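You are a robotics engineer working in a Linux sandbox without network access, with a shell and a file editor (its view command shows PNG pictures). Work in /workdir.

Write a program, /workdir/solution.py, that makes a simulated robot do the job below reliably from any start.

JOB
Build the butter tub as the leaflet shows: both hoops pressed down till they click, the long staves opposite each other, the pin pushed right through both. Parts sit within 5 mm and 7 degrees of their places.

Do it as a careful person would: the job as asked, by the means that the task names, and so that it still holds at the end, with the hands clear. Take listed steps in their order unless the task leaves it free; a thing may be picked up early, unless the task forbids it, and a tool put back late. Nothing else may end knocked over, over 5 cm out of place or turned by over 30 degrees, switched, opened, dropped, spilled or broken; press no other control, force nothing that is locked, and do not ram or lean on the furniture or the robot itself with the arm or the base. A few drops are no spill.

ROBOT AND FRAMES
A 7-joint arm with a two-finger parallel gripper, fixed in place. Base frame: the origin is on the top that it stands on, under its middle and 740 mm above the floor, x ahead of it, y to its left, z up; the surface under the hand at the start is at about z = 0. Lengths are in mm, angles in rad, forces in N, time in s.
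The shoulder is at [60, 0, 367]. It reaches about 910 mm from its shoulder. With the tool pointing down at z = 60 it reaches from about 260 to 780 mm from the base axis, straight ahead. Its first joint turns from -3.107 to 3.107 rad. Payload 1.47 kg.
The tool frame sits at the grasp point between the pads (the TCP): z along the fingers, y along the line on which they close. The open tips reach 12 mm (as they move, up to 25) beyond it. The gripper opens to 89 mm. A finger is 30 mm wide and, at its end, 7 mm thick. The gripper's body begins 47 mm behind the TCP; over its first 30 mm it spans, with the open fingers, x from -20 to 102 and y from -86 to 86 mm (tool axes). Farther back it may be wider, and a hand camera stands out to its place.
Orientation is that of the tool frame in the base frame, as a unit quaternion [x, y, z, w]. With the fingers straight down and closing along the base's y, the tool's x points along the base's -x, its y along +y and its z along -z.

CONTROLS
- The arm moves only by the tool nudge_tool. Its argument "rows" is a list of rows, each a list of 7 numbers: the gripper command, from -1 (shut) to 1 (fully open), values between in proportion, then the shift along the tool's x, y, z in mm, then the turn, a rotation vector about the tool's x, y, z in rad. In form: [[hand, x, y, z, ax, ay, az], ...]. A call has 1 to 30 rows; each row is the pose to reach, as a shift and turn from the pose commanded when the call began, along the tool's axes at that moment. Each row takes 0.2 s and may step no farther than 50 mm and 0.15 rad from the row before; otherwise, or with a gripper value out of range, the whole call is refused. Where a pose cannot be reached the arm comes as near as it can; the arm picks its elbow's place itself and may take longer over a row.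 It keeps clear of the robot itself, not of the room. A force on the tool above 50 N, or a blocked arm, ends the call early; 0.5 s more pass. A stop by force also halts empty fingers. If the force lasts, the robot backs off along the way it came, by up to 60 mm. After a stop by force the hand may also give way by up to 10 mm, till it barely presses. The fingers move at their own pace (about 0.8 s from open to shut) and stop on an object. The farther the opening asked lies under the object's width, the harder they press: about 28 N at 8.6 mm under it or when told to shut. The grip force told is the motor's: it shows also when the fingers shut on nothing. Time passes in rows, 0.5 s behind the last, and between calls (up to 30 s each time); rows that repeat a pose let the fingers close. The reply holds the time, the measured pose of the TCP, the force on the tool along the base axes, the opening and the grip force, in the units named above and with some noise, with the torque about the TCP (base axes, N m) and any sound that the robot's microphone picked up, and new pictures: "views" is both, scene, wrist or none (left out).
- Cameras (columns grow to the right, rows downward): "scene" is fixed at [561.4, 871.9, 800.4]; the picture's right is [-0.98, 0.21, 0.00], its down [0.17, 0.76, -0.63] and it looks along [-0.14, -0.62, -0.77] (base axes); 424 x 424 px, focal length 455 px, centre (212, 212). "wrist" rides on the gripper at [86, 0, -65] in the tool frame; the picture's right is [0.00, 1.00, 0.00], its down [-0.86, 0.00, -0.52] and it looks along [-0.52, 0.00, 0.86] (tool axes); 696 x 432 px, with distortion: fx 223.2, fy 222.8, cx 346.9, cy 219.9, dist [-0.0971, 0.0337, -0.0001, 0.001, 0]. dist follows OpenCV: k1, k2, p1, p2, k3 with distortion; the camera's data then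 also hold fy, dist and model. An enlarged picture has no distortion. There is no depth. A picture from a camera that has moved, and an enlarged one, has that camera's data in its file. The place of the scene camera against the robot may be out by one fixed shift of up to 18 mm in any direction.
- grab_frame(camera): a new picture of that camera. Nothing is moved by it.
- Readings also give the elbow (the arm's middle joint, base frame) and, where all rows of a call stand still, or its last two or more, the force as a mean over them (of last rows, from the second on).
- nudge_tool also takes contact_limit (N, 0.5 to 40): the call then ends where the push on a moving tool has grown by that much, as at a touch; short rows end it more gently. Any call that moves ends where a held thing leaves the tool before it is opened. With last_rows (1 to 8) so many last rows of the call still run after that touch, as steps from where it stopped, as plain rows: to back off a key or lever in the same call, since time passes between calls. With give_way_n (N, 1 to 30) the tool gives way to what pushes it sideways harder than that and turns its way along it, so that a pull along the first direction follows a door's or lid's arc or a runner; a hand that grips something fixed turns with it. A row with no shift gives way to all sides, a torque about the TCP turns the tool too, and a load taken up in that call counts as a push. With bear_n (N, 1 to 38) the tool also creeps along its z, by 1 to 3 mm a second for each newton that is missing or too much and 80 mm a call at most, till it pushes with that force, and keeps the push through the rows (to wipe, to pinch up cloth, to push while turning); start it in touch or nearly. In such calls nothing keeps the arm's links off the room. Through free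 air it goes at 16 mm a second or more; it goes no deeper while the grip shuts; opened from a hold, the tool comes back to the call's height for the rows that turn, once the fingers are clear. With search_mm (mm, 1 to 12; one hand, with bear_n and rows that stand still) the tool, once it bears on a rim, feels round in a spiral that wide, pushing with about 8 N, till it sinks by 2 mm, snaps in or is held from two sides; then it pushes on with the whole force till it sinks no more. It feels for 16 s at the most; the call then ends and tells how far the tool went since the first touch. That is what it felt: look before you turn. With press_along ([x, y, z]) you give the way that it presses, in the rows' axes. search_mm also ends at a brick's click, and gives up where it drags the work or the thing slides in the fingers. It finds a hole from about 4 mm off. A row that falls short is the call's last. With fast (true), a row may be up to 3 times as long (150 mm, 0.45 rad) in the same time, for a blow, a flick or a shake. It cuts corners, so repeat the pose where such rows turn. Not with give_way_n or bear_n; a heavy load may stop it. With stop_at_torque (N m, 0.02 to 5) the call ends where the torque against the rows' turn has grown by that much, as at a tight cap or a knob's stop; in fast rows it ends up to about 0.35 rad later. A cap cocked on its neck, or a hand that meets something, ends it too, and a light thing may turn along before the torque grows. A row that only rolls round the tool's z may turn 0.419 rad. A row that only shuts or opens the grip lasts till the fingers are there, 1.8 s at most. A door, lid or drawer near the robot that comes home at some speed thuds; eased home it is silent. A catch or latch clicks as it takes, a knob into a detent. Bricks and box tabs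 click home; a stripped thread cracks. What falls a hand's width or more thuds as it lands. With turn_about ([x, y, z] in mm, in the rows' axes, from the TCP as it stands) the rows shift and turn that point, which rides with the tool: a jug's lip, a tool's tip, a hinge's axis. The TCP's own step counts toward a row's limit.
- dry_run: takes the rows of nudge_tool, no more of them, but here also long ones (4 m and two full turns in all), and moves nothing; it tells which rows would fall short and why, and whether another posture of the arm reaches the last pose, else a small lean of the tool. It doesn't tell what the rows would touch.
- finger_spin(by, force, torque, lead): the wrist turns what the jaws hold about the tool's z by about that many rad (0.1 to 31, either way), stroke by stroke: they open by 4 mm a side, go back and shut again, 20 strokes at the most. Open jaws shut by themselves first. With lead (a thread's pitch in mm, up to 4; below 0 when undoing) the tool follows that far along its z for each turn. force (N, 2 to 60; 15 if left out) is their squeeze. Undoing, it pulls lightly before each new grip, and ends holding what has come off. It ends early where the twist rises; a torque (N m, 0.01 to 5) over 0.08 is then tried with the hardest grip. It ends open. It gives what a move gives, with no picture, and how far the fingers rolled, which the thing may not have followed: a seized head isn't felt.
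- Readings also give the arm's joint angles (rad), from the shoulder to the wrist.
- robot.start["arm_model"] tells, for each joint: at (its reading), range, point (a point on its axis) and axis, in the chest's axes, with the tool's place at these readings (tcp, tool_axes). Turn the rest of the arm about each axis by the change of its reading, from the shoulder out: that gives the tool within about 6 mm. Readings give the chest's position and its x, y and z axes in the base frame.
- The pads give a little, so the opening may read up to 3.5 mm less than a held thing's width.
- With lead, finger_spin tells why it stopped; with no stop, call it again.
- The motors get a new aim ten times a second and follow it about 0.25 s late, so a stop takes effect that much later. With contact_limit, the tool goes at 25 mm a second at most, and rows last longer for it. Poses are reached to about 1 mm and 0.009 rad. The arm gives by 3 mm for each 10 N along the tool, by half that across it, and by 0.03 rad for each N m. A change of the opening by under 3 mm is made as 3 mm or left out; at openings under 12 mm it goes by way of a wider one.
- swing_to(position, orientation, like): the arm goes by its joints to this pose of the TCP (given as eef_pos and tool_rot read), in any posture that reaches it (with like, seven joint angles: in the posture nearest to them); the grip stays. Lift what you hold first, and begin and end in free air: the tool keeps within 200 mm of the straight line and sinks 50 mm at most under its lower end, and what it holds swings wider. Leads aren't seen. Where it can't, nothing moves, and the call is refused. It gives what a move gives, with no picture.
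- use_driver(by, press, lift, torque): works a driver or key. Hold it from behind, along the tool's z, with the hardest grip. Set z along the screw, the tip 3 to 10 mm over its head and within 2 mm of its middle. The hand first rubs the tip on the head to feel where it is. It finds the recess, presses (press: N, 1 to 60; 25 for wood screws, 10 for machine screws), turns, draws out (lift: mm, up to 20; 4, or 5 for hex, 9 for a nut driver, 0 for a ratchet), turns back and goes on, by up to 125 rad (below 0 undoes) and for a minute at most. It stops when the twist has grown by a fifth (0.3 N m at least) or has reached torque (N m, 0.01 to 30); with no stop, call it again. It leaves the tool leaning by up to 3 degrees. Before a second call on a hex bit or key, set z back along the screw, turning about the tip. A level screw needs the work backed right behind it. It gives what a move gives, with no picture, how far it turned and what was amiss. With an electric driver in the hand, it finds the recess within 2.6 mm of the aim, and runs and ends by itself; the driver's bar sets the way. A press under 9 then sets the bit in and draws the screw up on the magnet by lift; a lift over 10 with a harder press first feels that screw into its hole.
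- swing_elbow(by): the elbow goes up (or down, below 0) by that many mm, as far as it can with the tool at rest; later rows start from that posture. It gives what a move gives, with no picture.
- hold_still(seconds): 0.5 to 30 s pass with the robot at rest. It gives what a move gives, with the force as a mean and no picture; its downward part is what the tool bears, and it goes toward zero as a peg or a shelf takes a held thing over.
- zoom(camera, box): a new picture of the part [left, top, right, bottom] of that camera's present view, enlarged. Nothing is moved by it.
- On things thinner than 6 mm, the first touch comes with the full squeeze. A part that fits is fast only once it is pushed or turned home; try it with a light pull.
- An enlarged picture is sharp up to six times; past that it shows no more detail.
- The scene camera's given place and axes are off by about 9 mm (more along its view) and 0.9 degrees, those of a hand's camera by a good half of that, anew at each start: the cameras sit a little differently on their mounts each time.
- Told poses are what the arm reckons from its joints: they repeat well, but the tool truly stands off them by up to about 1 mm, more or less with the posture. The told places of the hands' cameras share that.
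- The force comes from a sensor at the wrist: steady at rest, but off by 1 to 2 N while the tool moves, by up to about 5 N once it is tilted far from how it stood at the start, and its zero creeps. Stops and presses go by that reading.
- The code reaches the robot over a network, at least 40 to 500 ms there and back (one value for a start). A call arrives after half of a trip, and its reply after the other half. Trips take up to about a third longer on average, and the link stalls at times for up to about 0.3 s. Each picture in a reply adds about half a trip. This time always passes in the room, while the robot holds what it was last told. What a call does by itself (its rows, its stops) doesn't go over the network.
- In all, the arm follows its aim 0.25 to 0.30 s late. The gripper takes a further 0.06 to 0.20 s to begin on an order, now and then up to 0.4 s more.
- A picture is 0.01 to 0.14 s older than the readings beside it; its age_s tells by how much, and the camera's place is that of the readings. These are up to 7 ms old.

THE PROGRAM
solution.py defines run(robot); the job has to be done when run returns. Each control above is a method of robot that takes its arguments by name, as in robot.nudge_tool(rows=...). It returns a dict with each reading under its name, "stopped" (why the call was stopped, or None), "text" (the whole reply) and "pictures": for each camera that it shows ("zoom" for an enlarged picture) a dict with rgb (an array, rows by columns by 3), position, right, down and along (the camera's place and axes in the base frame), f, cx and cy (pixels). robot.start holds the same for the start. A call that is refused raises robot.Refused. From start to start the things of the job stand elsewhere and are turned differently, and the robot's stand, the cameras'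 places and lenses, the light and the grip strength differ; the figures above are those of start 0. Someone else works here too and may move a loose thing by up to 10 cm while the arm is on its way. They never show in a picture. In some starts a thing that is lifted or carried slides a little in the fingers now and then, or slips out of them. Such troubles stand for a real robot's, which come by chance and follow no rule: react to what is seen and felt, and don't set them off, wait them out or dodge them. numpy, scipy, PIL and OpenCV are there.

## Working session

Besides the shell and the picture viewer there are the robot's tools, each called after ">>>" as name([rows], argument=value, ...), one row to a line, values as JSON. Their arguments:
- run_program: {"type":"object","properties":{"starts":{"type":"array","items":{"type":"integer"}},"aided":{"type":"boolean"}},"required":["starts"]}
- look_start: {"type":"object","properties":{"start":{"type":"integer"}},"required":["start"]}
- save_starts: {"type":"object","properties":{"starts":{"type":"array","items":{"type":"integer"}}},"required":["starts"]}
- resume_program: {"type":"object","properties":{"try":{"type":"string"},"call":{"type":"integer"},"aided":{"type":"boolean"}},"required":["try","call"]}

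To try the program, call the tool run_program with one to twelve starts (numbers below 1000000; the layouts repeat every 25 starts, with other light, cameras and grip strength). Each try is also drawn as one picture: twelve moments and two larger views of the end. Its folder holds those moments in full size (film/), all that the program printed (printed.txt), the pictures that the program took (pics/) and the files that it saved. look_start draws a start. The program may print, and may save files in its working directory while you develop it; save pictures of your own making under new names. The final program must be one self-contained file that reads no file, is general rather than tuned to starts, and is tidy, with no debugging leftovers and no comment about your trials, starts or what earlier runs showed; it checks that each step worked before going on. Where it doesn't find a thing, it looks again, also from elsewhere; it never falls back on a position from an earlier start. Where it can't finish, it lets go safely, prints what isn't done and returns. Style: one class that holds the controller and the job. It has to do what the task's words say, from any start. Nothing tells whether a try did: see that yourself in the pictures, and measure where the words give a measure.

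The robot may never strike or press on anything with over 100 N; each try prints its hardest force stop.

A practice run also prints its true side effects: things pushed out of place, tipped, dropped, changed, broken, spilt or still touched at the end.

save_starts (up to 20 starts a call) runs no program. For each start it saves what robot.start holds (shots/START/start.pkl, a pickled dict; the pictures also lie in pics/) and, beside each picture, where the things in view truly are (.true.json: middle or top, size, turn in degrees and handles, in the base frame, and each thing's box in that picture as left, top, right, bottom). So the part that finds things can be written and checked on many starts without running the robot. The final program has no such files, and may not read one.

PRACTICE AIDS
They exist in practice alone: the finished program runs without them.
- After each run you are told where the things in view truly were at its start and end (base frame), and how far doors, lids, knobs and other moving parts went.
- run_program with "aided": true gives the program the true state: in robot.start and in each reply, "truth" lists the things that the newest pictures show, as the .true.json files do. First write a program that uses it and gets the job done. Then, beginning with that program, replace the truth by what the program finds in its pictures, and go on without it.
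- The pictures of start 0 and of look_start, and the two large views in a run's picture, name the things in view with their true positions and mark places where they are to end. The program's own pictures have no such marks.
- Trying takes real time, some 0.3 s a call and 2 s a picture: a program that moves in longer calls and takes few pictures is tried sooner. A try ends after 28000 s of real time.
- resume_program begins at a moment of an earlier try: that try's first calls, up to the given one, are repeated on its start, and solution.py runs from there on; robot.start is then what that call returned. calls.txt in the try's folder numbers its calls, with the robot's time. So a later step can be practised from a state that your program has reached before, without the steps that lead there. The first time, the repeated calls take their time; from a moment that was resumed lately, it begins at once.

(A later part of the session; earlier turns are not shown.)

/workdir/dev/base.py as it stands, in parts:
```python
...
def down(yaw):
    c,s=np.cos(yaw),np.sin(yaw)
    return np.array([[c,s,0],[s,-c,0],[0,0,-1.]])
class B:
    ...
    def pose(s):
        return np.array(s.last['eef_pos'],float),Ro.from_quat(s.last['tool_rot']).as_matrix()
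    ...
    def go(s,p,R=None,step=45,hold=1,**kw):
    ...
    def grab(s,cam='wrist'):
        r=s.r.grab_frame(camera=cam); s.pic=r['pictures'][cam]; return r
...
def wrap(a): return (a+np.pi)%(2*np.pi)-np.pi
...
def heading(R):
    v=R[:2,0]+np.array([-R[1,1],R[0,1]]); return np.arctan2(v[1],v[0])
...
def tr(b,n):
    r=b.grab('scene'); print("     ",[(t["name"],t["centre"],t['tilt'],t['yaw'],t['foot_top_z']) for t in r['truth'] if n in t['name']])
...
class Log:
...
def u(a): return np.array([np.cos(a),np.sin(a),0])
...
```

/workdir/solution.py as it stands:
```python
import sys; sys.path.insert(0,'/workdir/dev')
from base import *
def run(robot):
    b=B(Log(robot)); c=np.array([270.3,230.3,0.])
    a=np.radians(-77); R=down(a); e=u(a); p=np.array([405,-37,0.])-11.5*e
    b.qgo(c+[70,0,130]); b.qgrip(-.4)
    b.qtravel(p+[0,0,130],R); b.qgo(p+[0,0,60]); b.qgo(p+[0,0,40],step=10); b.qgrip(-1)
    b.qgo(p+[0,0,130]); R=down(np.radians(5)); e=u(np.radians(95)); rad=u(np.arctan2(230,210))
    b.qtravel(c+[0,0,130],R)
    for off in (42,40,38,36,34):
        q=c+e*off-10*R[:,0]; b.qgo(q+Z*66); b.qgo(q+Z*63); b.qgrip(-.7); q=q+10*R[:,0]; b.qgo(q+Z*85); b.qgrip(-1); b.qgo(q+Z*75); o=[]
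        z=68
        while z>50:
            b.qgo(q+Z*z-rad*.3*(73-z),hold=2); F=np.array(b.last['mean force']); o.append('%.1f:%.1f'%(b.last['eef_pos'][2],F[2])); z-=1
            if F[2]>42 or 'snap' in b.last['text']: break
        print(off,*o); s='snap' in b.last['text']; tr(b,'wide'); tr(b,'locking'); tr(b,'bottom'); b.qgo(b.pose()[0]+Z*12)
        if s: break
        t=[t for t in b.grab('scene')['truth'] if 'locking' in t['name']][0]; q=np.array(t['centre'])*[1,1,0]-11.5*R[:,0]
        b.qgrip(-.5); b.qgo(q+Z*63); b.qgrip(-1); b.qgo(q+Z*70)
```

```bash
cd /workdir; for r in 024 025 026 027 028 029 030 031; do echo "=== $r"; cat runs/${r}_start1/solution.py | tail -n +3; cut -c1-420 runs/${r}_start1/printed.txt | tail -40; done
```

```text
=== 024
def run(robot):
    b=B(Log(robot)); c=np.array([270.3,230.3,0.])
    b.qgrip(-1)
    for a in (-26,19,154):
        A=np.radians(a); R=down((A+np.pi/2)%np.pi-np.pi); p=c+71.5*u(A)
        b.qtravel(p+210*Z,R); b.qgo(p+141*Z); o=[]
        for z in (139,138,137,136,135,134,132,130,128,126):
            b.qgo(p+z*Z-u(A)*max(0,136-z)*.1,hold=2); o.append('%.1f:%.1f'%(b.last['eef_pos'][2],b.last['mean force'][2]))
        print(a,*o); say(b); tr(b,'narrow')
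        b.qgo(p+210*Z); tr(b,'narrow')
-26 138.7:1.1 138.5:2.9 138.0:4.3 137.7:4.3 137.0:6.4 137.0:7.3 137.0:12.1 137.0:16.8 136.7:21.4 136.7:26.4
      [337.7, 199.4, 136.7] mean force: [-1.83, -6.36, 26.35]|moment: [-0.09, 0.14, 0.11]|opening: 0.0
      [('narrow hoop', [274.0, 232.0, 106.0], 2, -26.0, [93.0, 118.0])]
      [('narrow hoop', [271.0, 231.0, 105.0], 0, -27.0, [95.0, 114.0])]
19 138.6:0.9 138.1:1.9 137.3:1.5 137.0:5.0 137.0:5.2 136.9:7.1 136.9:10.8 136.5:14.6 136.4:18.8 136.6:22.7
      [342.3, 255.5, 136.6] mean force: [0.13, -2.52, 22.7]|moment: [-0.12, 0.07, 0.07]|opening: 0.0
      [('narrow hoop', [275.0, 233.0, 107.0], 4, -27.0, [91.0, 123.0])]
      [('narrow hoop', [269.0, 229.0, 105.0], 0, -26.0, [95.0, 114.0])]
154 138.9:0.6 138.9:0.5 138.5:3.3 138.3:5.3 137.3:6.0 137.3:8.6 137.2:15.1 137.1:21.7 137.1:27.1 137.0:33.7
      [207.2, 263.7, 137.0] mean force: [-8.08, -7.39, 33.68]|moment: [-0.27, 0.1, -0.29]|opening: 0.0
      [('narrow hoop', [271.0, 231.0, 105.0], 2, -26.0, [93.0, 117.0])]
      [('narrow hoop', [271.0, 231.0, 105.0], 0, -25.0, [95.0, 114.0])]
=== 025
def run(robot):
    b=B(Log(robot)); c=np.array([270,230,0.])
    a=np.radians(-77); R=down(a); e=u(a); p=np.array([405,-37,0.])-11.5*e
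    b.qgo(c+[70,0,130]); b.qgrip(-.4)
    b.qtravel(p+[0,0,130],R); b.qgo(p+[0,0,60]); b.qgo(p+[0,0,38],step=10); b.qgrip(-1)
    b.qgo(p+[0,0,130]); R=down(np.radians(5)); e=u(np.radians(95))
    b.qtravel(c+[0,0,130],R)
    for off in (35,27,20,14,9,4):
        q=c+e*off; b.qgo(q+Z*66); o=[]
        z=61
        while z>45:
            b.qgo(q+Z*z,hold=2); o.append('%.1f:%.1f/%.2f'%(b.last['eef_pos'][2],b.last['mean force'][2],b.last['moment'][0])); z-=1.5
            if b.last['mean force'][2]>20.5 or 'snap' in b.last['text']: break
        print(off,*o); s='snap' in b.last['text']; tr(b,'wide'); b.qgo(q+Z*66)
        if s: break
35 61.4:1.2/0.02 61.3:6.2/0.00 61.2:8.7/0.02 60.6:11.2/-0.01 60.6:14.4/0.00 60.4:19.7/-0.03 60.2:21.5/-0.03
      [('wide hoop', [270.0, 231.0, 27.0], 1, -85.0, [12.0, 42.0])]
  !! nudge_tool ['heard: snap']
27 61.0:0.6/0.06 60.9:2.7/0.05 60.7:8.4/0.03 60.7:10.8/0.02 60.4:12.7/0.01 60.2:19.1/-0.04 59.0:19.3/0.02
      [('wide hoop', [270.0, 231.0, 26.0], 0, -85.0, [12.0, 40.0])]
=== 026
def run(robot):
    b=B(Log(robot)); c=np.array([270.3,230.3,0.]); b.qgrip(1)
    for a,H in ((50,0),(72,0),(95,0),(50,10),(72,10),(95,10)):
        if chord(b,c,np.radians(a),48,41,(6,14,22,28,34,38,41,43),H): break
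50 z52.7 P5 H-1 T-0 x52| z52.6 P14 H-4 T-0 x48| z51.9 P19 H-6 T0 x49| z51.8 P28 H-7 T1 x49| z51.7 P33 H-7 T1 x50| z51.7 P34 H-5 T0 x50| z51.6 P41 H-6 T1 x50| z51.6 P41 H-6 T1 x50|
      [('wide hoop', [271.0, 231.0, 27.0], 1, -85.0, [12.0, 42.0]), ('narrow hoop', [205.0, -139.0, 10.0], 0, -61.0, [0.0, 19.0])]
72 z52.6 P6 H-2 T0 x52| z52.2 P11 H-2 T2 x51| z51.9 P23 H-5 T3 x49| z51.9 P27 H-6 T2 x49| z51.8 P32 H-6 T3 x49| z51.7 P38 H-7 T2 x49| z51.4 P39 H-5 T3 x50| z51.4 P42 H-6 T3 x50|
      [('wide hoop', [271.0, 231.0, 27.0], 1, -85.0, [12.0, 42.0]), ('narrow hoop', [205.0, -139.0, 10.0], 0, -61.0, [0.0, 19.0])]
95 z52.8 P5 H-1 T1 x57| z51.8 P11 H-2 T2 x50| z51.5 P22 H-6 T4 x50| z51.4 P26 H-5 T5 x50| z51.3 P31 H-5 T5 x52| z51.1 P36 H-6 T5 x52| z51.0 P41 H-5 T6 x52| z50.9 P42 H-5 T5 x52|
      [('wide hoop', [271.0, 231.0, 27.0], 1, -85.0, [12.0, 42.0]), ('narrow hoop', [205.0, -139.0, 10.0], 0, -61.0, [0.0, 19.0])]
50 z52.6 P5 H-1 T-0 x45| z52.4 P13 H-1 T1 x49| z51.9 P20 H-4 T-0 x48| z51.7 P28 H-5 T0 x48| z51.7 P31 H-3 T1 x49| z51.6 P35 H-2 T1 x50| z51.6 P40 H-2 T1 x50| z51.5 P41 H-0 T1 x50|
      [('wide hoop', [271.0, 231.0, 27.0], 1, -85.0, [12.0, 42.0]), ('narrow hoop', [205.0, -139.0, 10.0], 0, -61.0, [0.0, 19.0])]
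72 z52.7 P6 H-1 T1 x38| z52.1 P13 H-1 T2 x45| z52.0 P20 H-3 T2 x46| z51.9 P28 H-2 T2 x48| z51.8 P34 H-3 T2 x48| z51.7 P36 H-1 T2 x49| z51.6 P40 H0 T3 x49| z51.6 P42 H1 T2 x49|
      [('wide hoop', [271.0, 231.0, 27.0], 1, -85.0, [12.0, 42.0]), ('narrow hoop', [205.0, -139.0, 10.0], 0, -61.0, [0.0, 19.0])]
95 z52.9 P4 H-1 T1 x48| z51.9 P11 H-1 T3 x50| z51.7 P20 H-2 T4 x51| z51.5 P27 H-2 T4 x52| z51.4 P32 H-1 T4 x51| z51.1 P36 H0 T5 x52| z51.1 P38 H2 T6 x53| z51.0 P43 H3 T7 x53|
      [('wide hoop', [271.0, 231.0, 27.0], 1, -86.0, [12.0, 42.0]), ('narrow hoop', [205.0, -139.0, 10.0], 0, -61.0, [0.0, 19.0])]
=== 027
def run(robot):
    b=B(Log(robot)); c=np.array([270.3,230.3,0.]); b.qgrip(1)
    cam=b.grab('scene')['pictures']['scene']; print(cam['position'],cam['along'])
    P=np.array([330,300,330.]); v=P-cam['position']; v/=np.linalg.norm(v); az=np.arctan2(v[1],v[0]); el=np.arcsin(-v[2]); print(az,el)
    b.qgo(c+[70,0,250])
    s=np.cross(Z,u(az))
    T=Ro.from_rotvec(s*el).as_matrix()
    for k,g in ((1,1),(1,-1),(0,-1),(0,1),(2,1)):
        R=T@down(az+np.pi-k*np.pi/2)
        b.qtravel(P,R); b.qgrip(g); say(b)
        x=proj(cam,P+R@[20,0,-45]); f=455*110/np.linalg.norm(P-cam['position'])
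        r=b.zoom([x[0]-f,x[1]-f,x[0]+f,x[1]+f],'scene'); b.shots.append(dict(pic=r['pictures']['zoom'],p=b.last['eef_pos'],q=b.last['tool_rot']))
    pickle.dump(b.shots,open('hand.pkl','wb'))
[-199.5 1091.7 1102. ] [ 0.324 -0.527 -0.786]
-0.9813086190713904 0.6811360580256669
      [331.9, 300.3, 330.1] mean force: [-0.22, -0.03, 0.02]|moment: [0.0, -0.03, -0.01]|opening: 88.7
      [331.9, 300.3, 330.0] mean force: [-0.24, -0.03, 0.01]|moment: [0.0, -0.03, -0.01]|opening: 0.0
      [332.0, 300.5, 329.9] mean force: [-0.17, -0.04, -0.23]|moment: [0.03, -0.01, 0.0]|opening: 0.0
      [332.0, 300.5, 329.9] mean force: [-0.14, -0.06, -0.2]|moment: [0.03, -0.01, 0.0]|opening: 88.7
      [331.4, 300.1, 329.4] mean force: [-0.13, -0.11, -0.26]|moment: [0.07, -0.01, -0.01]|opening: 88.7
=== 028
def run(robot):
    b=B(Log(robot)); c=np.array([270.3,230.3,0.]); b.qgrip(1)
    for a,H in ((19,0),(-4,0),(-26,0),(-26,6)):
        if chord(b,c,np.radians(a),63,114.4,(4,10,16,22,28,33,37,40,43,45),H,up=60): break
        b.grab()
19 z126.2 P4 H0 T0 x45| z126.1 P8 H-0 T1 x47| z125.9 P14 H-1 T-0 x48| z125.4 P21 H-2 T-1 x46| z125.2 P25 H-1 T-1 x49| z125.2 P31 H-2 T-2 x49| z125.1 P37 H-3 T-1 x48| z125.1 P38 H-1 T-1 x50| z125.1 P43 H-2 T-1 x49| z125.1 P44 H-2 T0 x50|
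      [('wide hoop', [271.0, 231.0, 26.0], 0, -85.0, [12.0, 40.0]), ('narrow hoop', [271.0, 231.0, 104.0], 1, -26.0, [93.0, 115.0])]
-4 z126.6 P6 H0 T-1 x46| z125.8 P7 H0 T1 x44| z125.7 P13 H-0 T-0 x45| z125.5 P20 H-1 T-1 x49| z125.5 P27 H-1 T-2 x48| z125.4 P33 H-1 T-2 x48| z125.4 P35 H-1 T-0 x48| z125.3 P39 H-1 T-0 x49| z125.2 P43 H-1 T-1 x49| z125.1 P45 H-2 T-1 x49|
      [('wide hoop', [271.0, 231.0, 26.0], 0, -85.0, [12.0, 40.0]), ('narrow hoop', [272.0, 231.0, 104.0], 1, -26.0, [93.0, 116.0])]
-26 z126.6 P5 H-0 T-1 x61| z125.8 P7 H1 T-1 x57| z125.6 P15 H-1 T-2 x50| z125.5 P20 H-1 T-2 x53| z125.5 P26 H0 T-2 x52| z125.3 P32 H-1 T-2 x51| z125.3 P34 H-1 T-2 x51| z125.0 P41 H-1 T-3 x51| z125.1 P40 H0 T-1 x52| z125.0 P45 H-2 T-2 x51|
      [('wide hoop', [271.0, 231.0, 26.0], 0, -85.0, [12.0, 40.0]), ('narrow hoop', [272.0, 231.0, 104.0], 1, -27.0, [93.0, 116.0])]
-26 z126.7 P4 H-0 T-0 x66| z125.7 P7 H1 T-0 x58| z125.5 P15 H0 T-2 x54| z125.4 P21 H1 T-2 x54| z125.4 P25 H2 T-1 x53| z125.2 P31 H3 T-2 x52| z125.2 P36 H3 T-3 x52| z125.2 P40 H4 T-3 x51| z125.2 P41 H5 T-1 x52| z125.1 P43 H5 T-2 x52|
      [('wide hoop', [271.0, 231.0, 26.0], 0, -85.0, [12.0, 40.0]), ('narrow hoop', [270.0, 231.0, 104.0], 1, -27.0, [93.0, 115.0])]
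=== 029
def run(robot):
    b=B(Log(robot)); c=np.array([270.3,230.3,0.]); b.qgrip(1)
    for a,off,H in ((19,61,0),(19,61,12),(-4,61,12),(-26,61,12),(-26,59.5,12)):
        if chord(b,c,np.radians(a),off,114.4,(4,10,16,22,28,33,37,40,43,44,44),H,up=60): break
        b.grab()
19 z126.6 P4 H0 T-0 x40| z126.2 P7 H0 T1 x42| z126.0 P14 H-1 T-0 x45| z125.7 P20 H-1 T-1 x45| z125.6 P24 H-1 T-1 x47| z125.5 P33 H-3 T-1 x47| z125.5 P34 H-0 T-0 x47| z125.5 P39 H-2 T-1 x48| z125.5 P42 H-1 T1 x48| z125.4 P44 H-1 T-1 x48| z125.5 P43 H0 T0 x48|
      [('wide hoop', [271.0, 231.0, 26.0], 0, -85.0, [12.0, 40.0]), ('narrow hoop', [271.0, 231.0, 104.0], 1, -26.0, [93.0, 115.0])]
19 z126.7 P4 H-0 T-0 x60| z126.4 P7 H1 T1 x55| z125.8 P12 H2 T-1 x50| z125.7 P18 H3 T0 x50| z125.6 P26 H3 T-2 x51| z125.6 P30 H5 T-1 x50| z125.5 P34 H6 T-1 x50| z125.6 P37 H8 T-1 x50| z125.5 P42 H9 T0 x50| z125.5 P42 H10 T1 x49| z125.5 P44 H10 T-2 x49|
      [('wide hoop', [269.0, 230.0, 26.0], 0, -85.0, [12.0, 40.0]), ('narrow hoop', [269.0, 230.0, 104.0], 1, -26.0, [93.0, 115.0])]
-4 z126.9 P5 H-0 T-1 x38| z126.5 P8 H1 T-1 x42| z125.9 P12 H2 T-1 x46| z125.8 P20 H4 T-1 x46| z125.7 P27 H4 T-2 x47| z125.7 P31 H6 T-1 x46| z125.6 P35 H8 T-1 x48| z125.6 P39 H8 T-1 x48| z125.4 P41 H11 T-1 x48| z125.3 P42 H11 T-0 x48| z125.3 P45 H11 T-2 x48|
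      [('wide hoop', [269.0, 231.0, 26.0], 0, -85.0, [12.0, 40.0]), ('narrow hoop', [268.0, 231.0, 104.0], 1, -26.0, [94.0, 115.0])]
-26 z126.6 P5 H-0 T-1 x42| z126.3 P7 H1 T-1 x48| z125.9 P12 H2 T-0 x48| z125.8 P21 H5 T-2 x49| z125.6 P27 H6 T-2 x49| z125.5 P31 H7 T-3 x49| z125.5 P35 H8 T-2 x49| z125.4 P38 H12 T-2 x50| z125.4 P41 H10 T-1 x49| z125.2 P45 H12 T-3 x49| z124.9 P42 H12 T-1 x48|
      [('wide hoop', [269.0, 231.0, 26.0], 0, -85.0, [12.0, 40.0]), ('narrow hoop', [269.0, 231.0, 104.0], 1, -25.0, [93.0, 115.0])]
-26 z126.7 P5 H0 T-0 x47| z126.2 P8 H3 T-2 x50| z125.7 P12 H3 T-0 x49| z125.6 P21 H5 T-2 x49| z125.5 P27 H6 T-3 x48| z125.4 P31 H7 T-3 x48| z125.4 P35 H8 T-2 x48| z125.3 P37 H9 T-1 x48| z125.1 P43 H12 T-2 x49| z125.1 P43 H10 T-1 x48| z125.4 P42 H13 T-2 x49|
      [('wide hoop', [269.0, 231.0, 26.0], 0, -85.0, [12.0, 40.0]), ('narrow hoop', [269.0, 231.0, 104.0], 1, -25.0, [93.0, 115.0])]
=== 030
def run(robot):
    b=B(Log(robot)); c=np.array([270.3,230.3,0.])
    a=np.radians(-77); R=down(a); e=u(a); p=np.array([405,-37,0.])-11.5*e
    b.qgo(c+[70,0,130]); b.qgrip(-.4)
    b.qtravel(p+[0,0,130],R); b.qgo(p+[0,0,60]); b.qgo(p+[0,0,40],step=10); b.qgrip(-1)
    b.qgo(p+[0,0,130]); R=down(np.radians(5)); e=u(np.radians(95)); rad=u(np.arctan2(230,210))
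    b.qtravel(c+[0,0,130],R)
    for off in (48,42,36,30):
        q=c+e*off-10*R[:,0]; b.qgo(q+Z*66); b.qgo(q+Z*63); b.qgrip(-.7); q=q+10*R[:,0]; b.qgo(q+Z*85); b.qgrip(-1); b.qgo(q+Z*75); o=[]
        z=73
        while z>50:
            b.qgo(q+Z*z-rad*.3*(73-z),hold=2); F=np.array(b.last['mean force']); o.append('%.1f:%.1f/%.0f'%(b.last['eef_pos'][2],F[2],F@e)); z-=.8
            if F[2]>43 or 'snap' in b.last['text']: break
        print(off,*o); s='snap' in b.last['text']; tr(b,'wide'); tr(b,'locking'); b.qgo(b.pose()[0]+Z*12)
        if s: break
        t=[t for t in b.grab('scene')['truth'] if 'locking' in t['name']][0]; q=np.array(t['centre'])*[1,1,0]-11.5*R[:,0]
        b.qgrip(-.5); b.qgo(q+Z*63); b.qgrip(-1); b.qgo(q+Z*70)
48 73.2:0.0/-0 72.6:1.4/-0 72.5:2.6/0 72.2:5.3/-0 72.2:5.3/0 71.9:7.1/-0 71.7:7.4/0 71.3:9.5/0 71.2:11.9/0 71.2:12.2/-0 71.1:14.7/-0 71.0:16.8/-0 71.0:17.1/-0 71.0:19.0/-0 71.0:21.4/-0 70.9:23.7/-1 70.9:23.4/-1 70.9:26.0/-1 70.8:28.4/-1 70.7:30.6/-1 70.6:30.9/-1 71.1:32.8/-0 71.1:34.7/0 71.0:36.4/0 70.9:39.4/-1 70.9:41.2/-1 70.9:41.4/-1 70.8:44.2/-2
      [('wide hoop', [270.0, 230.0, 27.0], 1, -85.0, [12.0, 41.0])]
      [('locking pin', [269.0, 280.0, 44.0], 23, 5.0, [32.0, 56.0])]
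42 73.2:0.0/-0 72.7:1.4/-0 72.5:2.7/-0 72.4:4.7/-0 72.4:4.9/-0 72.2:7.4/-0 71.6:8.5/0 71.4:9.2/0 71.3:12.2/0 71.3:11.8/0 71.3:14.3/-0 71.2:16.5/-0 71.2:16.7/-0 71.2:18.9/0 71.2:20.8/0 71.0:23.5/-0 71.0:25.2/0 71.0:25.4/1 70.8:28.0/0 70.7:29.9/-0 70.7:29.9/0 70.8:32.4/1 70.6:34.4/0 70.6:36.5/1 70.4:39.0/1 70.6:38.9/1 70.4:40.9/1 70.5:43.8/1
      [('wide hoop', [271.0, 230.0, 27.0], 1, -84.0, [12.0, 41.0])]
      [('locking pin', [270.0, 275.0, 44.0], 63, 5.0, [31.0, 56.0])]
  !! nudge_tool ['heard: snap']
36 73.3:0.1/-0 72.6:1.1/-0 72.5:2.7/-0 72.3:4.7/-0 72.3:5.2/-0 72.2:7.3/-0 72.0:9.4/-1 72.0:9.4/-1 71.4:11.1/-0 71.3:13.9/-1 71.3:14.1/-1 71.3:16.4/-0 71.2:19.0/-0 71.2:18.9/-0 71.1:20.9/-0 70.5:22.7/-0
      [('wide hoop', [271.0, 230.0, 26.0], 0, -84.0, [12.0, 40.0])]
      [('locking pin', [270.0, 266.0, 44.0], 82, 5.0, [33.0, 54.0])]
=== 031
def run(robot):
    b=B(Log(robot)); c=np.array([270.3,230.3,0.])
    a=np.radians(-77); R=down(a); e=u(a); p=np.array([405,-37,0.])-11.5*e
    b.qgo(c+[70,0,130]); b.qgrip(-.4)
    b.qtravel(p+[0,0,130],R); b.qgo(p+[0,0,60]); b.qgo(p+[0,0,40],step=10); b.qgrip(-1)
    b.qgo(p+[0,0,130]); R=down(np.radians(5)); e=u(np.radians(95)); rad=u(np.arctan2(230,210))
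    b.qtravel(c+[0,0,130],R)
    for off in (42,40,38,36,34):
        q=c+e*off-10*R[:,0]; b.qgo(q+Z*66); b.qgo(q+Z*63); b.qgrip(-.7); q=q+10*R[:,0]; b.qgo(q+Z*85); b.qgrip(-1); b.qgo(q+Z*75); o=[]
        z=68
        while z>50:
            b.qgo(q+Z*z-rad*.3*(73-z),hold=2); F=np.array(b.last['mean force']); o.append('%.1f:%.1f'%(b.last['eef_pos'][2],F[2])); z-=1
            if F[2]>42 or 'snap' in b.last['text']: break
        print(off,*o); s='snap' in b.last['text']; tr(b,'wide'); tr(b,'locking'); tr(b,'bottom'); b.qgo(b.pose()[0]+Z*12)
        if s: break
        t=[t for t in b.grab('scene')['truth'] if 'locking' in t['name']][0]; q=np.array(t['centre'])*[1,1,0]-11.5*R[:,0]
        b.qgrip(-.5); b.qgo(q+Z*63); b.qgrip(-1); b.qgo(q+Z*70)
42 71.5:8.8 71.5:9.7 71.4:12.3 71.3:14.1 71.2:16.8 71.1:18.7 71.0:21.2 70.8:22.9 71.0:25.4 71.0:27.8 70.9:29.7 70.9:32.9 70.8:35.4 70.8:37.5 70.8:40.0 70.8:42.9
      [('wide hoop', [271.0, 230.0, 27.0], 1, -85.0, [12.0, 41.0])]
      [('locking pin', [270.0, 275.0, 44.0], 23, 4.0, [32.0, 56.0])]
      [('tub bottom', [271.0, 230.0, 15.0], 0, -90.0, [0.0, 30.0])]
40 71.6:8.2 71.5:9.4 71.4:12.2 71.4:14.3 71.2:17.1 71.2:19.1 71.1:21.7 71.1:24.1 71.2:26.7 70.9:28.7 71.0:31.0 70.9:32.8 70.9:35.8 70.9:37.5 70.8:40.6 70.8:43.5
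      [('wide hoop', [271.0, 230.0, 27.0], 1, -85.0, [12.0, 41.0])]
      [('locking pin', [270.0, 272.0, 44.0], 0, 5.0, [35.0, 53.0])]
      [('tub bottom', [271.0, 230.0, 15.0], 0, -90.0, [0.0, 30.0])]
38 71.7:8.6 71.4:11.2 71.4:11.2 71.4:13.8 71.4:16.1 71.3:18.7 71.0:21.5 70.9:23.6 70.8:25.5 70.6:27.6 70.8:29.8 70.8:29.7 70.5:33.4 70.6:34.3 70.5:36.5 70.6:39.2 70.4:40.7 70.6:43.5
      [('wide hoop', [271.0, 230.0, 27.0], 1, -85.0, [12.0, 41.0])]
      [('locking pin', [271.0, 273.0, 44.0], 16, 5.0, [32.0, 55.0])]
      [('tub bottom', [271.0, 230.0, 15.0], 0, -90.0, [0.0, 30.0])]
  !! nudge_tool ['heard: snap']
36 71.7:8.7 71.4:10.9 71.5:11.2 71.4:14.2 71.3:16.8 71.2:18.8 71.2:21.1 70.8:23.0 70.7:24.9
      [('wide hoop', [271.0, 230.0, 26.0], 0, -85.0, [12.0, 40.0])]
      [('locking pin', [270.0, 268.0, 44.0], 28, 5.0, [31.0, 56.0])]
      [('tub bottom', [271.0, 230.0, 15.0], 0, -90.0, [0.0, 30.0])]
```

```bash
cd /workdir; cat >> dev/base.py <<'EOF'
def lean(b,c,A,pitch,ro,ztop,Ps,ratio=None,half=44.5,tip=12):
    e=u(A); R=Ro.from_rotvec(np.cross(Z,e)*pitch).as_matrix()@down(A+np.pi); n=R[:,2]
    con=c+e*np.sqrt(ro**2-half**2)+Z*ztop; p=con-n*tip
    b.qtravel(p+Z*70,b.R); b.qtravel(p-n*40+Z*20,R); b.qgo(p-n*12,hold=2)
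    print('err',b.pose()[0]-b.p,b.last['joint angles'])
    F0=np.array(b.last['mean force']); M0=np.array(b.last['moment']); o=[]; s=False
    b.qgo(p+n*8,step=2,contact_limit=3); p=b.p; F=np.zeros(3)
    d=-n if ratio is None else (Z+e*ratio)/np.hypot(1,ratio)
    for P in Ps:
        T=d*P; dz=(T-F)[2]/2.6; p=p-(T-F)*[.25,.25,0]-Z*dz-u(np.arctan2(c[1],c[0]-60))*dz*.3
        b.qgo(p,hold=3,step=3); F=np.array(b.last['mean force'])-F0; a=b.pose()[0]
        o.append('x%.1f z%.1f P%.0f H%.0f T%.0f|'%((a-c)@e,a[2],F[2],F@e,F@np.cross(Z,e)))
        if 'snap' in b.last['text'] or b.last['stopped']: s=True; break
    print(round(np.degrees(A)),round(np.degrees(pitch)),*o); tr(b,'hoop'); tr(b,'bottom'); b.grab()
    b.qgo(b.pose()[0]-n*3); b.qgo(b.pose()[0]-n*30); tr(b,'hoop'); return s
EOF
cat > solution.py <<'EOF'
import sys; sys.path.insert(0,'/workdir/dev')
from base import *
def run(robot):
    b=B(Log(robot)); c=np.array([270.3,230.3,0.]); b.qgrip(1)
    for a,pt in ((-26,30),(-26,45),(19,45)):
        if lean(b,c,np.radians(a),np.radians(pt),68.6,114.4,(8,14,20,26,31,36,40,43,45)): break
    tr(b,'stave')
EOF
```

```text
(no output)
```

>>> resume_program(try="023_start1", call=191, aided=true)

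```text
start 1: the program ran to its end; ended at 431 s after 60 calls; force stops 0; side effects: none; picture: runs/032_start1/film.png
truly, at the start (base frame, mm): long stave middle [397.0, 580.0, 77.0], turned -86.0 degrees; short stave middle [308.0, 573.0, 58.0], turned -86.0 degrees; short stave middle [312.0, 504.0, 58.0], turned -86.0 degrees; short stave middle [317.0, 434.0, 58.0], turned -86.0 degrees; long stave middle [411.0, 370.0, 77.0], turned -86.0 degrees; short stave middle [322.0, 364.0, 58.0], turned -86.0 degrees; short stave middle [402.0, 510.0, 58.0], turned -86.0 degrees; short stave middle [407.0, 440.0, 58.0], turned -86.0 degrees; tub lid middle [168.0, 701.0, 17.0], turned -1.0 degrees; locking pin middle [405.0, -37.0, 22.0], turned -77.0 degrees; wide hoop middle [272.0, 54.0, 14.0], turned -85.0 degrees; narrow hoop middle [205.0, -139.0, 10.0], turned -61.0 degrees; stave stand middle [359.0, 472.0, 11.0], turned -86.0 degrees; tub bottom middle [270.0, 230.0, 15.0], turned -90.0 degrees
truly, at the end (base frame, mm): long stave middle [269.0, 288.0, 85.0], turned 178.0 degrees; short stave middle [209.0, 231.0, 66.0], turned -92.0 degrees; short stave middle [227.0, 272.0, 66.0], turned -136.0 degrees; short stave middle [312.0, 270.0, 66.0], turned 134.0 degrees; long stave middle [267.0, 170.0, 85.0], turned 0.0 degrees; short stave middle [309.0, 186.0, 66.0], turned 44.0 degrees; short stave middle [226.0, 188.0, 66.0], turned -46.0 degrees; short stave middle [328.0, 227.0, 66.0], turned 88.0 degrees; tub lid middle [168.0, 701.0, 17.0], turned -1.0 degrees; locking pin middle [405.0, -37.0, 22.0], turned -77.0 degrees; wide hoop middle [269.0, 229.0, 26.0], turned -86.0 degrees; narrow hoop middle [269.0, 229.0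, 105.0], turned -27.0 degrees; tub bottom middle [269.0, 229.0, 15.0], turned -91.0 degrees; tub leaflet middle [565.0, 291.0, 133.0], turned -92.0 degrees; stave stand middle [359.0, 472.0, 11.0], turned -86.0 degrees; pin rest middle [403.0, -34.0, 12.0], turned -78.0 degrees
, 0, -85.0, [12.0, 40.0]), ('narrow hoop', [268.0, 231.0, 104.0], 1, -27.0, [94.0, 115.0])]
      [('tub bottom', [269.0, 231.0, 15.0], 0, -90.0, [0.0, 30.0])]
      [('wide hoop', [269.0, 231.0, 26.0], 0, -85.0, [12.0, 40.0]), ('narrow hoop', [269.0, 231.0, 105.0], 0, -26.0, [95.0, 114.0])]
err [-0.678 -0.374  0.029] [2.332, -0.836, -2.023, 2.281, -0.209, 1.063, -2.149]
  !! nudge_tool ["stopped in row 9: the force on the tool changed by as much as was asked; the commanded pose now lies on the row's line, as far along as the tool got"]
-26 45 x59.3 z122.3 P6 H2 T1| x59.3 z121.8 P8 H4 T1| x59.2 z121.2 P15 H7 T-0| x58.9 z121.1 P18 H10 T-1| x58.6 z121.1 P21 H14 T-1| x58.1 z120.8 P26 H17 T-1| x58.0 z120.8 P29 H21 T-2| x57.6 z121.1 P28 H25 T-1| x57.6 z121.0 P34 H26 T-2|
      [('wide hoop', [269.0, 231.0, 26.0], 0, -85.0, [12.0, 40.0]), ('narrow hoop', [268.0, 232.0, 104.0], 1, -27.0, [94.0, 114.0])]
      [('tub bottom', [269.0, 231.0, 15.0], 0, -90.0, [0.0, 30.0])]
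      [('wide hoop', [269.0, 231.0, 26.0], 0, -85.0, [12.0, 40.0]), ('narrow hoop', [269.0, 231.0, 105.0], 0, -27.0, [95.0, 114.0])]
err [-0.31  -0.722  0.029] [2.871, -1.014, -2.08, 1.843, -0.471, 1.541, -2.388]
  !! nudge_tool ["stopped in row 9: the force on the tool changed by as much as was asked; the commanded pose now lies on the row's line, as far along as the tool got"]
19 45 x60.2 z122.3 P4 H2 T1| x59.7 z122.0 P9 H6 T1| x59.4 z121.8 P11 H9 T0| x59.2 z121.1 P14 H13 T0| x59.0 z120.7 P22 H15 T0| x58.7 z120.7 P24 H20 T-0| x58.4 z120.8 P28 H22 T-0| x58.1 z120.8 P28 H25 T-0| x57.7 z120.6 P32 H27 T-1|
      [('wide hoop', [269.0, 229.0, 26.0], 0, -86.0, [12.0, 40.0]), ('narrow hoop', [267.0, 229.0, 104.0], 1, -27.0, [94.0, 115.0])]
      [('tub bottom', [269.0, 229.0, 15.0], 0, -91.0, [0.0, 30.0])]
      [('wide hoop', [269.0, 229.0, 26.0], 0, -86.0, [12.0, 40.0]), ('narrow hoop', [269.0, 229.0, 105.0], 0, -27.0, [95.0, 114.0])]
      [('long stave', [269.0, 288.0, 85.0], 0, 178.0, [16.0, 154.0]), ('short stave', [209.0, 231.0, 66.0], 0, -92.0, [16.0, 116.0]), ('short stave', [227.0, 272.0, 66.0], 0, -136.0, [16.0, 116.0]), ('short stave', [312.0, 270.0, 66.0], 0, 134.0, [16.0, 116.0]), ('long stave', [267.0, 170.0, 85.0], 0, 0.0, [16.0, 154.0]), ('short stave', [309.0, 186.0, 66.0], 0, 44.0, [16.0, 116.0]), ('short stave', [226.0, 188.0, 66.0], 0, -46.0, [16.0, 116.0]), ('short stave', [328.0, 227.0, 66.0], 0, 88.0, [16.0, 116.0]), ('stave stand', [359.0, 472.0, 11.0], 0, -86.0, [0.0, 22.0])]
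```

```bash
cd /workdir; cat > solution.py <<'EOF'
import sys; sys.path.insert(0,'/workdir/dev')
from base import *
def run(robot):
    b=B(Log(robot)); c=np.array([270.3,230.3,0.]); b.qgrip(1)
    A=np.radians(-26); pitch=np.radians(35)
    e=u(A); R=Ro.from_rotvec(np.cross(Z,e)*pitch).as_matrix()@down(A+np.pi); n=R[:,2]
    con=c+e*52.2+Z*114.4; p0=con-n*12
    b.qtravel(p0+Z*70,b.R); b.qtravel(p0-n*40+Z*20,R)
    for extra in (4,7,10):
        b.qgo(p0-n*12,hold=2); F0=np.array(b.last['mean force'])
        b.qgo(p0+n*8,step=2,contact_limit=3); p=b.p; F=np.zeros(3); d=-n
        def stepv(dF):
            dz=dF[2]/2.6; return -dF*[.25,.25,0]-Z*dz-u(np.arctan2(c[1],c[0]-60))*dz*.3
        for P in (15,28,38,44,45):
            p=p+stepv(d*P-F); b.qgo(p,hold=3,step=3); F=np.array(b.last['mean force'])-F0
        print(extra,F,np.linalg.norm(F))
        b.go(p+stepv(d*extra*2.6),hold=2); s='snap' in b.last['text']; tr(b,'hoop')
        b.qgo(b.pose()[0]-n*3); b.qgo(p0-n*30); tr(b,'hoop')
        if s: break
EOF
```

```text
(no output)
```

>>> resume_program(try="023_start1", call=191, aided=true)

```text
start 1: the program ran to its end; ended at 406 s after 40 calls; force stops 3, the hardest at 60 N; side effects: none; picture: runs/033_start1/film.png
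truly, at the start (base frame, mm): long stave middle [397.0, 580.0, 77.0], turned -86.0 degrees; short stave middle [308.0, 573.0, 58.0], turned -86.0 degrees; short stave middle [312.0, 504.0, 58.0], turned -86.0 degrees; short stave middle [317.0, 434.0, 58.0], turned -86.0 degrees; long stave middle [411.0, 370.0, 77.0], turned -86.0 degrees; short stave middle [322.0, 364.0, 58.0], turned -86.0 degrees; short stave middle [402.0, 510.0, 58.0], turned -86.0 degrees; short stave middle [407.0, 440.0, 58.0], turned -86.0 degrees; tub lid middle [168.0, 701.0, 17.0], turned -1.0 degrees; locking pin middle [405.0, -37.0, 22.0], turned -77.0 degrees; wide hoop middle [272.0, 54.0, 14.0], turned -85.0 degrees; narrow hoop middle [205.0, -139.0, 10.0], turned -61.0 degrees; stave stand middle [359.0, 472.0, 11.0], turned -86.0 degrees; tub bottom middle [270.0, 230.0, 15.0], turned -90.0 degrees
truly, at the end (base frame, mm): long stave middle [271.0, 290.0, 85.0], turned 179.0 degrees; short stave middle [209.0, 232.0, 66.0], turned -92.0 degrees; short stave middle [228.0, 273.0, 66.0], turned -136.0 degrees; short stave middle [312.0, 272.0, 66.0], turned 134.0 degrees; long stave middle [267.0, 172.0, 85.0], turned 1.0 degrees; short stave middle [309.0, 188.0, 66.0], turned 44.0 degrees; short stave middle [226.0, 189.0, 66.0], turned -47.0 degrees; short stave middle [328.0, 229.0, 66.0], turned 88.0 degrees; tub lid middle [168.0, 701.0, 17.0], turned -1.0 degrees; locking pin middle [405.0, -37.0, 22.0], turned -77.0 degrees; wide hoop middle [269.0, 231.0, 26.0], turned -85.0 degrees; narrow hoop middle [269.0, 231.0, 105.0], turned -28.0 degrees; tub bottom middle [269.0, 231.0, 15.0], turned -90.0 degrees; tub leaflet middle [565.0, 291.0, 133.0], turned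 -92.0 degrees; pin rest middle [403.0, -34.0, 12.0], turned -78.0 degrees; stave stand middle [359.0, 472.0, 11.0], turned -86.0 degrees
85.2
clock: 385.2
eef_pos: [322.9, 203.9, 122.9]
tool_rot: [0.222, 0.93, 0.072, -0.285]
wrist_force: [0.9, -1.9, 6.9]
mean force: [17.76, -12.67, 46.77]
moment: [-0.11, 0.07, 0.05]
opening: 89.1
grip_force: 0.2
joint angles: [2.229, -0.841, -1.904, 2.429, -0.445, 0.902, -1.932]
elbow: [239.9, -151.2, 550.2]
joints allow a turn about the tool's z of: [5.585, -1.571]
chest position: [-0.1, 0.0, 366.9]
chest axes: [[1.0, 0.0001, 0.0001], [-0.0001, 1.0, 0.0], [-0.0001, 0.0, 1.0]]
stops so far: 2, the hardest at 53 N
stopped in row 3: the force on the tool passed its limit at 53 N (the readings are from after the stop); the commanded pose is now the measured one
      [('wide hoop', [269.0, 231.0, 26.0], 0, -85.0, [12.0, 40.0]), ('narrow hoop', [269.0, 231.0, 105.0], 1, -27.0, [95.0, 115.0])]
      [('wide hoop', [269.0, 231.0, 26.0], 0, -85.0, [12.0, 40.0]), ('narrow hoop', [269.0, 231.0, 105.0], 0, -27.0, [95.0, 114.0])]
  !! nudge_tool ["stopped in row 8: the force on the tool changed by as much as was asked; the commanded pose now lies on the row's line, as far along as the tool got"]
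10 [15.49 -9.21 36.7 ] 40.885867974154586
  !! nudge_tool ['stopped in row 2: the force on the tool passed its limit at 60 N (the readings are from after the stop); the commanded pose is now the measured one']
go [300.251 205.595  99.737] err [22.149 -1.595 23.263] [-0.011 -0.007 -0.008] F [1.4, -1.7, 6.8] q [2.22, -0.843, -1.894, 2.438, -0.464, 0.895, -1.908] stopped in row 2: the force on the tool passed its limit at 60 N (the readings are from after the stop); the commanded pose is now the measured one 402.7
clock: 402.7
eef_pos: [322.4, 204.0, 123.0]
tool_rot: [0.227, 0.93, 0.07, -0.279]
wrist_force: [1.4, -1.7, 6.8]
moment: [-0.1, 0.12, 0.05]
opening: 88.7
grip_force: 0.4
joint angles: [2.22, -0.843, -1.894, 2.438, -0.464, 0.895, -1.908]
elbow: [239.0, -152.9, 549.1]
joints allow a turn about the tool's z of: [5.585, -1.571]
chest position: [-0.0, 0.0, 366.9]
chest axes: [[1.0, 0.0, 0.0001], [0.0, 1.0, 0.0], [-0.0001, 0.0, 1.0]]
stops so far: 3, the hardest at 60 N
stopped in row 2: the force on the tool passed its limit at 60 N (the readings are from after the stop); the commanded pose is now the measured one
      [('wide hoop', [269.0, 231.0, 26.0], 0, -85.0, [12.0, 40.0]), ('narrow hoop', [269.0, 231.0, 105.0], 1, -28.0, [94.0, 116.0])]
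      [('wide hoop', [269.0, 231.0, 26.0], 0, -85.0, [12.0, 40.0]), ('narrow hoop', [269.0, 231.0, 105.0], 0, -28.0, [95.0, 114.0])]
```

```bash
cd /workdir; cat runs/033_start1/printed.txt | cut -c1-400
```

```text
  !! nudge_tool ["stopped in row 8: the force on the tool changed by as much as was asked; the commanded pose now lies on the row's line, as far along as the tool got"]
4 [ 14.6  -10.19  37.68] 41.67467456381633
  !! nudge_tool ['stopped in row 3: the force on the tool passed its limit at 51 N (the readings are from after the stop); the commanded pose is now the measured one']
go [303.36  206.699 104.944] err [18.84  -2.399 18.556] [ 0.003 -0.013 -0.008] F [0.4, -2.7, 6.6] q [2.236, -0.836, -1.911, 2.424, -0.422, 0.908, -1.958] stopped in row 3: the force on the tool passed its limit at 51 N (the readings are from after the stop); the commanded pose is now the measured one 367.7
clock: 367.7
eef_pos: [322.2, 204.3, 123.5]
tool_rot: [0.218, 0.929, 0.074, -0.291]
wrist_force: [0.4, -2.7, 6.6]
mean force: [16.14, -12.23, 45.97]
moment: [-0.04, 0.06, 0.05]
opening: 89.1
grip_force: 0.2
joint angles: [2.236, -0.836, -1.911, 2.424, -0.422, 0.908, -1.958]
elbow: [240.0, -150.0, 551.0]
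joints allow a turn about the tool's z of: [5.585, -1.571]
chest position: [-0.1, 0.0, 366.9]
chest axes: [[1.0, 0.0001, 0.0001], [-0.0001, 1.0, 0.0], [-0.0001, 0.0, 1.0]]
stops so far: 1, the hardest at 51 N
stopped in row 3: the force on the tool passed its limit at 51 N (the readings are from after the stop); the commanded pose is now the measured one
      [('wide hoop', [269.0, 231.0, 26.0], 0, -85.0, [12.0, 40.0]), ('narrow hoop', [269.0, 231.0, 105.0], 0, -27.0, [95.0, 115.0])]
      [('wide hoop', [269.0, 231.0, 26.0], 0, -85.0, [12.0, 40.0]), ('narrow hoop', [269.0, 231.0, 105.0], 0, -27.0, [95.0, 114.0])]
  !! nudge_tool ["stopped in row 7: the force on the tool changed by as much as was asked; the commanded pose now lies on the row's line, as far along as the tool got"]
7 [16.64 -9.2  34.27] 39.19135746564541
  !! nudge_tool ['stopped in row 3: the force on the tool passed its limit at 53 N (the readings are from after the stop); the commanded pose is now the measured one']
go [302.754 205.749 102.179] err [20.146 -1.849 20.721] [-0.007 -0.009 -0.007] F [0.9, -1.9, 6.9] q [2.229, -0.841, -1.904, 2.429, -0.445, 0.902, -1.932] stopped in row 3: the force on the tool passed its limit at 53 N (the readings are from after the stop); the commanded pose is now the measured one 385.2
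clock: 385.2
eef_pos: [322.9, 203.9, 122.9]
tool_rot: [0.222, 0.93, 0.072, -0.285]
wrist_force: [0.9, -1.9, 6.9]
mean force: [17.76, -12.67, 46.77]
moment: [-0.11, 0.07, 0.05]
opening: 89.1
grip_force: 0.2
joint angles: [2.229, -0.841, -1.904, 2.429, -0.445, 0.902, -1.932]
elbow: [239.9, -151.2, 550.2]
joints allow a turn about the tool's z of: [5.585, -1.571]
chest position: [-0.1, 0.0, 366.9]
chest axes: [[1.0, 0.0001, 0.0001], [-0.0001, 1.0, 0.0], [-0.0001, 0.0, 1.0]]
stops so far: 2, the hardest at 53 N
stopped in row 3: the force on the tool passed its limit at 53 N (the readings are from after the stop); the commanded pose is now the measured one
      [('wide hoop', [269.0, 231.0, 26.0], 0, -85.0, [12.0, 40.0]), ('narrow hoop', [269.0, 231.0, 105.0], 1, -27.0, [95.0, 115.0])]
      [('wide hoop', [269.0, 231.0, 26.0], 0, -85.0, [12.0, 40.0]), ('narrow hoop', [269.0, 231.0, 105.0], 0, -27.0, [95.0, 114.0])]
  !! nudge_tool ["stopped in row 8: the force on the tool changed by as much as was asked; the commanded pose now lies on the row's line, as far along as the tool got"]
10 [15.49 -9.21 36.7 ] 40.885867974154586
  !! nudge_tool ['stopped in row 2: the force on the tool passed its limit at 60 N (the readings are from after the stop); the commanded pose is now the measured one']
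go [300.251 205.595  99.737] err [22.149 -1.595 23.263] [-0.011 -0.007 -0.008] F [1.4, -1.7, 6.8] q [2.22, -0.843, -1.894, 2.438, -0.464, 0.895, -1.908] stopped in row 2: the force on the tool passed its limit at 60 N (the readings are from after the stop); the commanded pose is now the measured one 402.7
clock: 402.7
eef_pos: [322.4, 204.0, 123.0]
tool_rot: [0.227, 0.93, 0.07, -0.279]
wrist_force: [1.4, -1.7, 6.8]
moment: [-0.1, 0.12, 0.05]
opening: 88.7
grip_force: 0.4
joint angles: [2.22, -0.843, -1.894, 2.438, -0.464, 0.895, -1.908]
elbow: [239.0, -152.9, 549.1]
joints allow a turn about the tool's z of: [5.585, -1.571]
chest position: [-0.0, 0.0, 366.9]
chest axes: [[1.0, 0.0, 0.0001], [0.0, 1.0, 0.0], [-0.0001, 0.0, 1.0]]
stops so far: 3, the hardest at 60 N
stopped in row 2: the force on the tool passed its limit at 60 N (the readings are from after the stop); the commanded pose is now the measured one
      [('wide hoop', [269.0, 231.0, 26.0], 0, -85.0, [12.0, 40.0]), ('narrow hoop', [269.0, 231.0, 105.0], 1, -28.0, [94.0, 116.0])]
      [('wide hoop', [269.0, 231.0, 26.0], 0, -85.0, [12.0, 40.0]), ('narrow hoop', [269.0, 231.0, 105.0], 0, -28.0, [95.0, 114.0])]
```

```bash
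cd /workdir
cat >> dev/base.py <<'EOF'
def straddle(b,c,A,Ps,rin=65.6,side=1):
    """A: azimuth of pin head"""
    e=u(A); n=np.cross(Z,e)*side; th=np.radians(21)
    PA=c+(rin+3.5)*(-np.cos(th)*e-np.sin(th)*n); d=np.cos(np.radians(15))*e+np.sin(np.radians(15))*n
    az=np.arctan2(d[1],d[0]); phi=np.arctan2(c[1],c[0]-60)
    yaw=min((az+np.pi/2,az-np.pi/2),key=lambda y:abs(wrap(y-heading(b.R))))
    ax=np.cross(d,Z); roll=np.radians(7.3); rad=u(phi)
    def pose(P,roll):
        R=Ro.from_rotvec(ax*roll).as_matrix()@down(yaw); dd=Ro.from_rotvec(ax*roll).apply(d)
        return P+dd*47.9-R[:,2]*12,R
    p,R=pose(PA+Z*114.4,roll)
    b.qtravel(p+Z*50,R); b.qgrip(1); b.qgo(p+Z*5); dd=p+Z*5-b.pose()[0]; dd[2]=0; p=p+dd; b.qgo(p+Z*2,hold=2)
    F0=np.array(b.last['mean force']); M0=np.array(b.last['moment']); o=[]; F=np.zeros(3); s=False; m=0
    for P in Ps:
        dz=(P-F[2])/2.6; p=p+F*[.33,.33,0]-Z*dz-rad*dz*.3
        R=Ro.from_rotvec(ax*(m-.006*F[2])*.03).as_matrix()@R
        b.qgo(p,R,hold=3,step=3); F=np.array(b.last['mean force'])-F0; M=np.array(b.last['moment'])-M0; a=b.pose()[0]; m=M@ax
        o.append('z%.1f P%.0f H%.0f T%.0f m%.2f|'%(a[2],F[2],F@d,F@ax,m))
        if 'snap' in b.last['text'] or b.last['stopped']: s=True; break
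    print(*o); tr(b,'hoop'); tr(b,'locking'); b.grab()
    b.qgo(b.pose()[0]+Z*3); b.qgo(b.pose()[0]+Z*50); tr(b,'hoop'); tr(b,'locking'); return s
EOF
cat > solution.py <<'EOF'
import sys; sys.path.insert(0,'/workdir/dev')
from base import *
def run(robot):
    b=B(Log(robot)); c=np.array([270.3,230.3,0.]); b.qgrip(-.4)
    a=np.radians(-77); R=down(a); e=u(a); p=np.array([405,-37,0.])-2.5*e
    b.qtravel(p+[0,0,210],R); b.qgo(p+[0,0,60]); b.qgo(p+[0,0,41],step=10); b.qgrip(-1); b.grab()
    b.qgo(p+[0,0,210]); R=down(0)
    b.qtravel(c+[0,0,210],R); tr(b,'locking'); b.grab()
    q=c+u(0)*1.0
    b.qgo(q+Z*150); b.go(q+Z*136,step=3,contact_limit=2); tr(b,'locking'); b.grab()
    b.qgrip(-.6); tr(b,'locking'); b.qgo(q+Z*180); b.grab()
    straddle(b,c,0,(5,10,15,20,24,28,32,36,40))
EOF
```

```text
(no output)
```

>>> resume_program(try="023_start1", call=191, aided=true)

```text
start 1: the program ran to its end; ended at 394 s after 38 calls; force stops 0; side effects: none; picture: runs/034_start1/film.png
truly, at the start (base frame, mm): long stave middle [397.0, 580.0, 77.0], turned -86.0 degrees; short stave middle [308.0, 573.0, 58.0], turned -86.0 degrees; short stave middle [312.0, 504.0, 58.0], turned -86.0 degrees; short stave middle [317.0, 434.0, 58.0], turned -86.0 degrees; long stave middle [411.0, 370.0, 77.0], turned -86.0 degrees; short stave middle [322.0, 364.0, 58.0], turned -86.0 degrees; short stave middle [402.0, 510.0, 58.0], turned -86.0 degrees; short stave middle [407.0, 440.0, 58.0], turned -86.0 degrees; tub lid middle [168.0, 701.0, 17.0], turned -1.0 degrees; locking pin middle [405.0, -37.0, 22.0], turned -77.0 degrees; wide hoop middle [272.0, 54.0, 14.0], turned -85.0 degrees; narrow hoop middle [205.0, -139.0, 10.0], turned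 -61.0 degrees; stave stand middle [359.0, 472.0, 11.0], turned -86.0 degrees; tub bottom middle [270.0, 230.0, 15.0], turned -90.0 degrees
truly, at the end (base frame, mm): long stave middle [272.0, 290.0, 85.0], turned 179.0 degrees; short stave middle [211.0, 232.0, 66.0], turned -91.0 degrees; short stave middle [229.0, 273.0, 66.0], turned -135.0 degrees; short stave middle [313.0, 273.0, 66.0], turned 134.0 degrees; long stave middle [270.0, 171.0, 85.0], turned -1.0 degrees; short stave middle [312.0, 188.0, 66.0], turned 44.0 degrees; short stave middle [229.0, 188.0, 66.0], turned -45.0 degrees; short stave middle [330.0, 229.0, 66.0], turned 89.0 degrees; tub lid middle [168.0, 701.0, 17.0], turned -1.0 degrees; locking pin middle [275.0, 230.0, 120.0], turned 0.0 degrees; wide hoop middle [271.0, 231.0, 26.0], turned -85.0 degrees; narrow hoop middle [270.0, 231.0, 105.0], turned -26.0 degrees; tub bottom middle [271.0, 231.0, 15.0], turned -90.0 degrees; stave stand middle [359.0, 472.0, 11.0], turned -86.0 degrees; tub leaflet middle [565.0, 291.0, 133.0], turned -92.0 degrees
      [('locking pin', [273.0, 229.0, 191.0], 0, 0.0, [182.0, 201.0])]
  !! nudge_tool ["stopped in row 6: the force on the tool changed by as much as was asked; the commanded pose now lies on the row's line, as far along as the tool got"]
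go [271.3 230.3 136. ] err [0.5 0.  4.2] [-0.002  0.002 -0.006] F [-0.2, -0.2, 1.4] q [0.757, -0.106, 0.073, 2.806, 0.019, 0.443, 0.819] stopped in row 6: the force on the tool changed by as much as was asked; the commanded pose now lies on the row's line, as far along as the tool got 361.0
clock: 361.0
eef_pos: [271.8, 230.3, 140.2]
tool_rot: [1.0, -0.003, -0.001, 0.001]
wrist_force: [-0.2, -0.2, 1.4]
moment: [0.02, -0.04, 0.0]
opening: 7.1
grip_force: 28.3
joint angles: [0.757, -0.106, 0.073, 2.806, 0.019, 0.443, 0.819]
elbow: [73.0, 17.1, 664.0]
joints allow a turn about the tool's z of: [2.269, -4.014]
chest position: [-0.0, 0.0, 366.9]
chest axes: [[1.0, 0.0, 0.0], [0.0, 1.0, 0.0], [0.0, 0.0, 1.0]]
stopped in row 6: the force on the tool changed by as much as was asked; the commanded pose now lies on the row's line, as far along as the tool got
      [('locking pin', [274.0, 230.0, 122.0], 0, 0.0, [113.0, 132.0])]
      [('locking pin', [275.0, 230.0, 120.0], 0, 0.0, [111.0, 129.0])]
z131.0 P3 H-0 T0 m-0.01| z130.2 P9 H-2 T1 m-0.17| z129.8 P14 H-3 T2 m-0.09| z129.5 P16 H-1 T0 m-0.01| z129.3 P26 H-3 T3 m0.21| z129.2 P28 H-2 T2 m0.09| z129.1 P31 H-1 T3 m0.08| z129.0 P38 H-4 T1 m0.15| z129.0 P39 H-2 T2 m0.10|
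      [('wide hoop', [271.0, 231.0, 26.0], 0, -85.0, [12.0, 40.0]), ('narrow hoop', [271.0, 231.0, 105.0], 1, -27.0, [93.0, 117.0])]
      [('locking pin', [275.0, 230.0, 120.0], 0, 0.0, [110.0, 129.0])]
      [('wide hoop', [271.0, 231.0, 26.0], 0, -85.0, [12.0, 40.0]), ('narrow hoop', [270.0, 231.0, 105.0], 0, -26.0, [95.0, 114.0])]
      [('locking pin', [275.0, 230.0, 120.0], 0, 0.0, [111.0, 129.0])]
```

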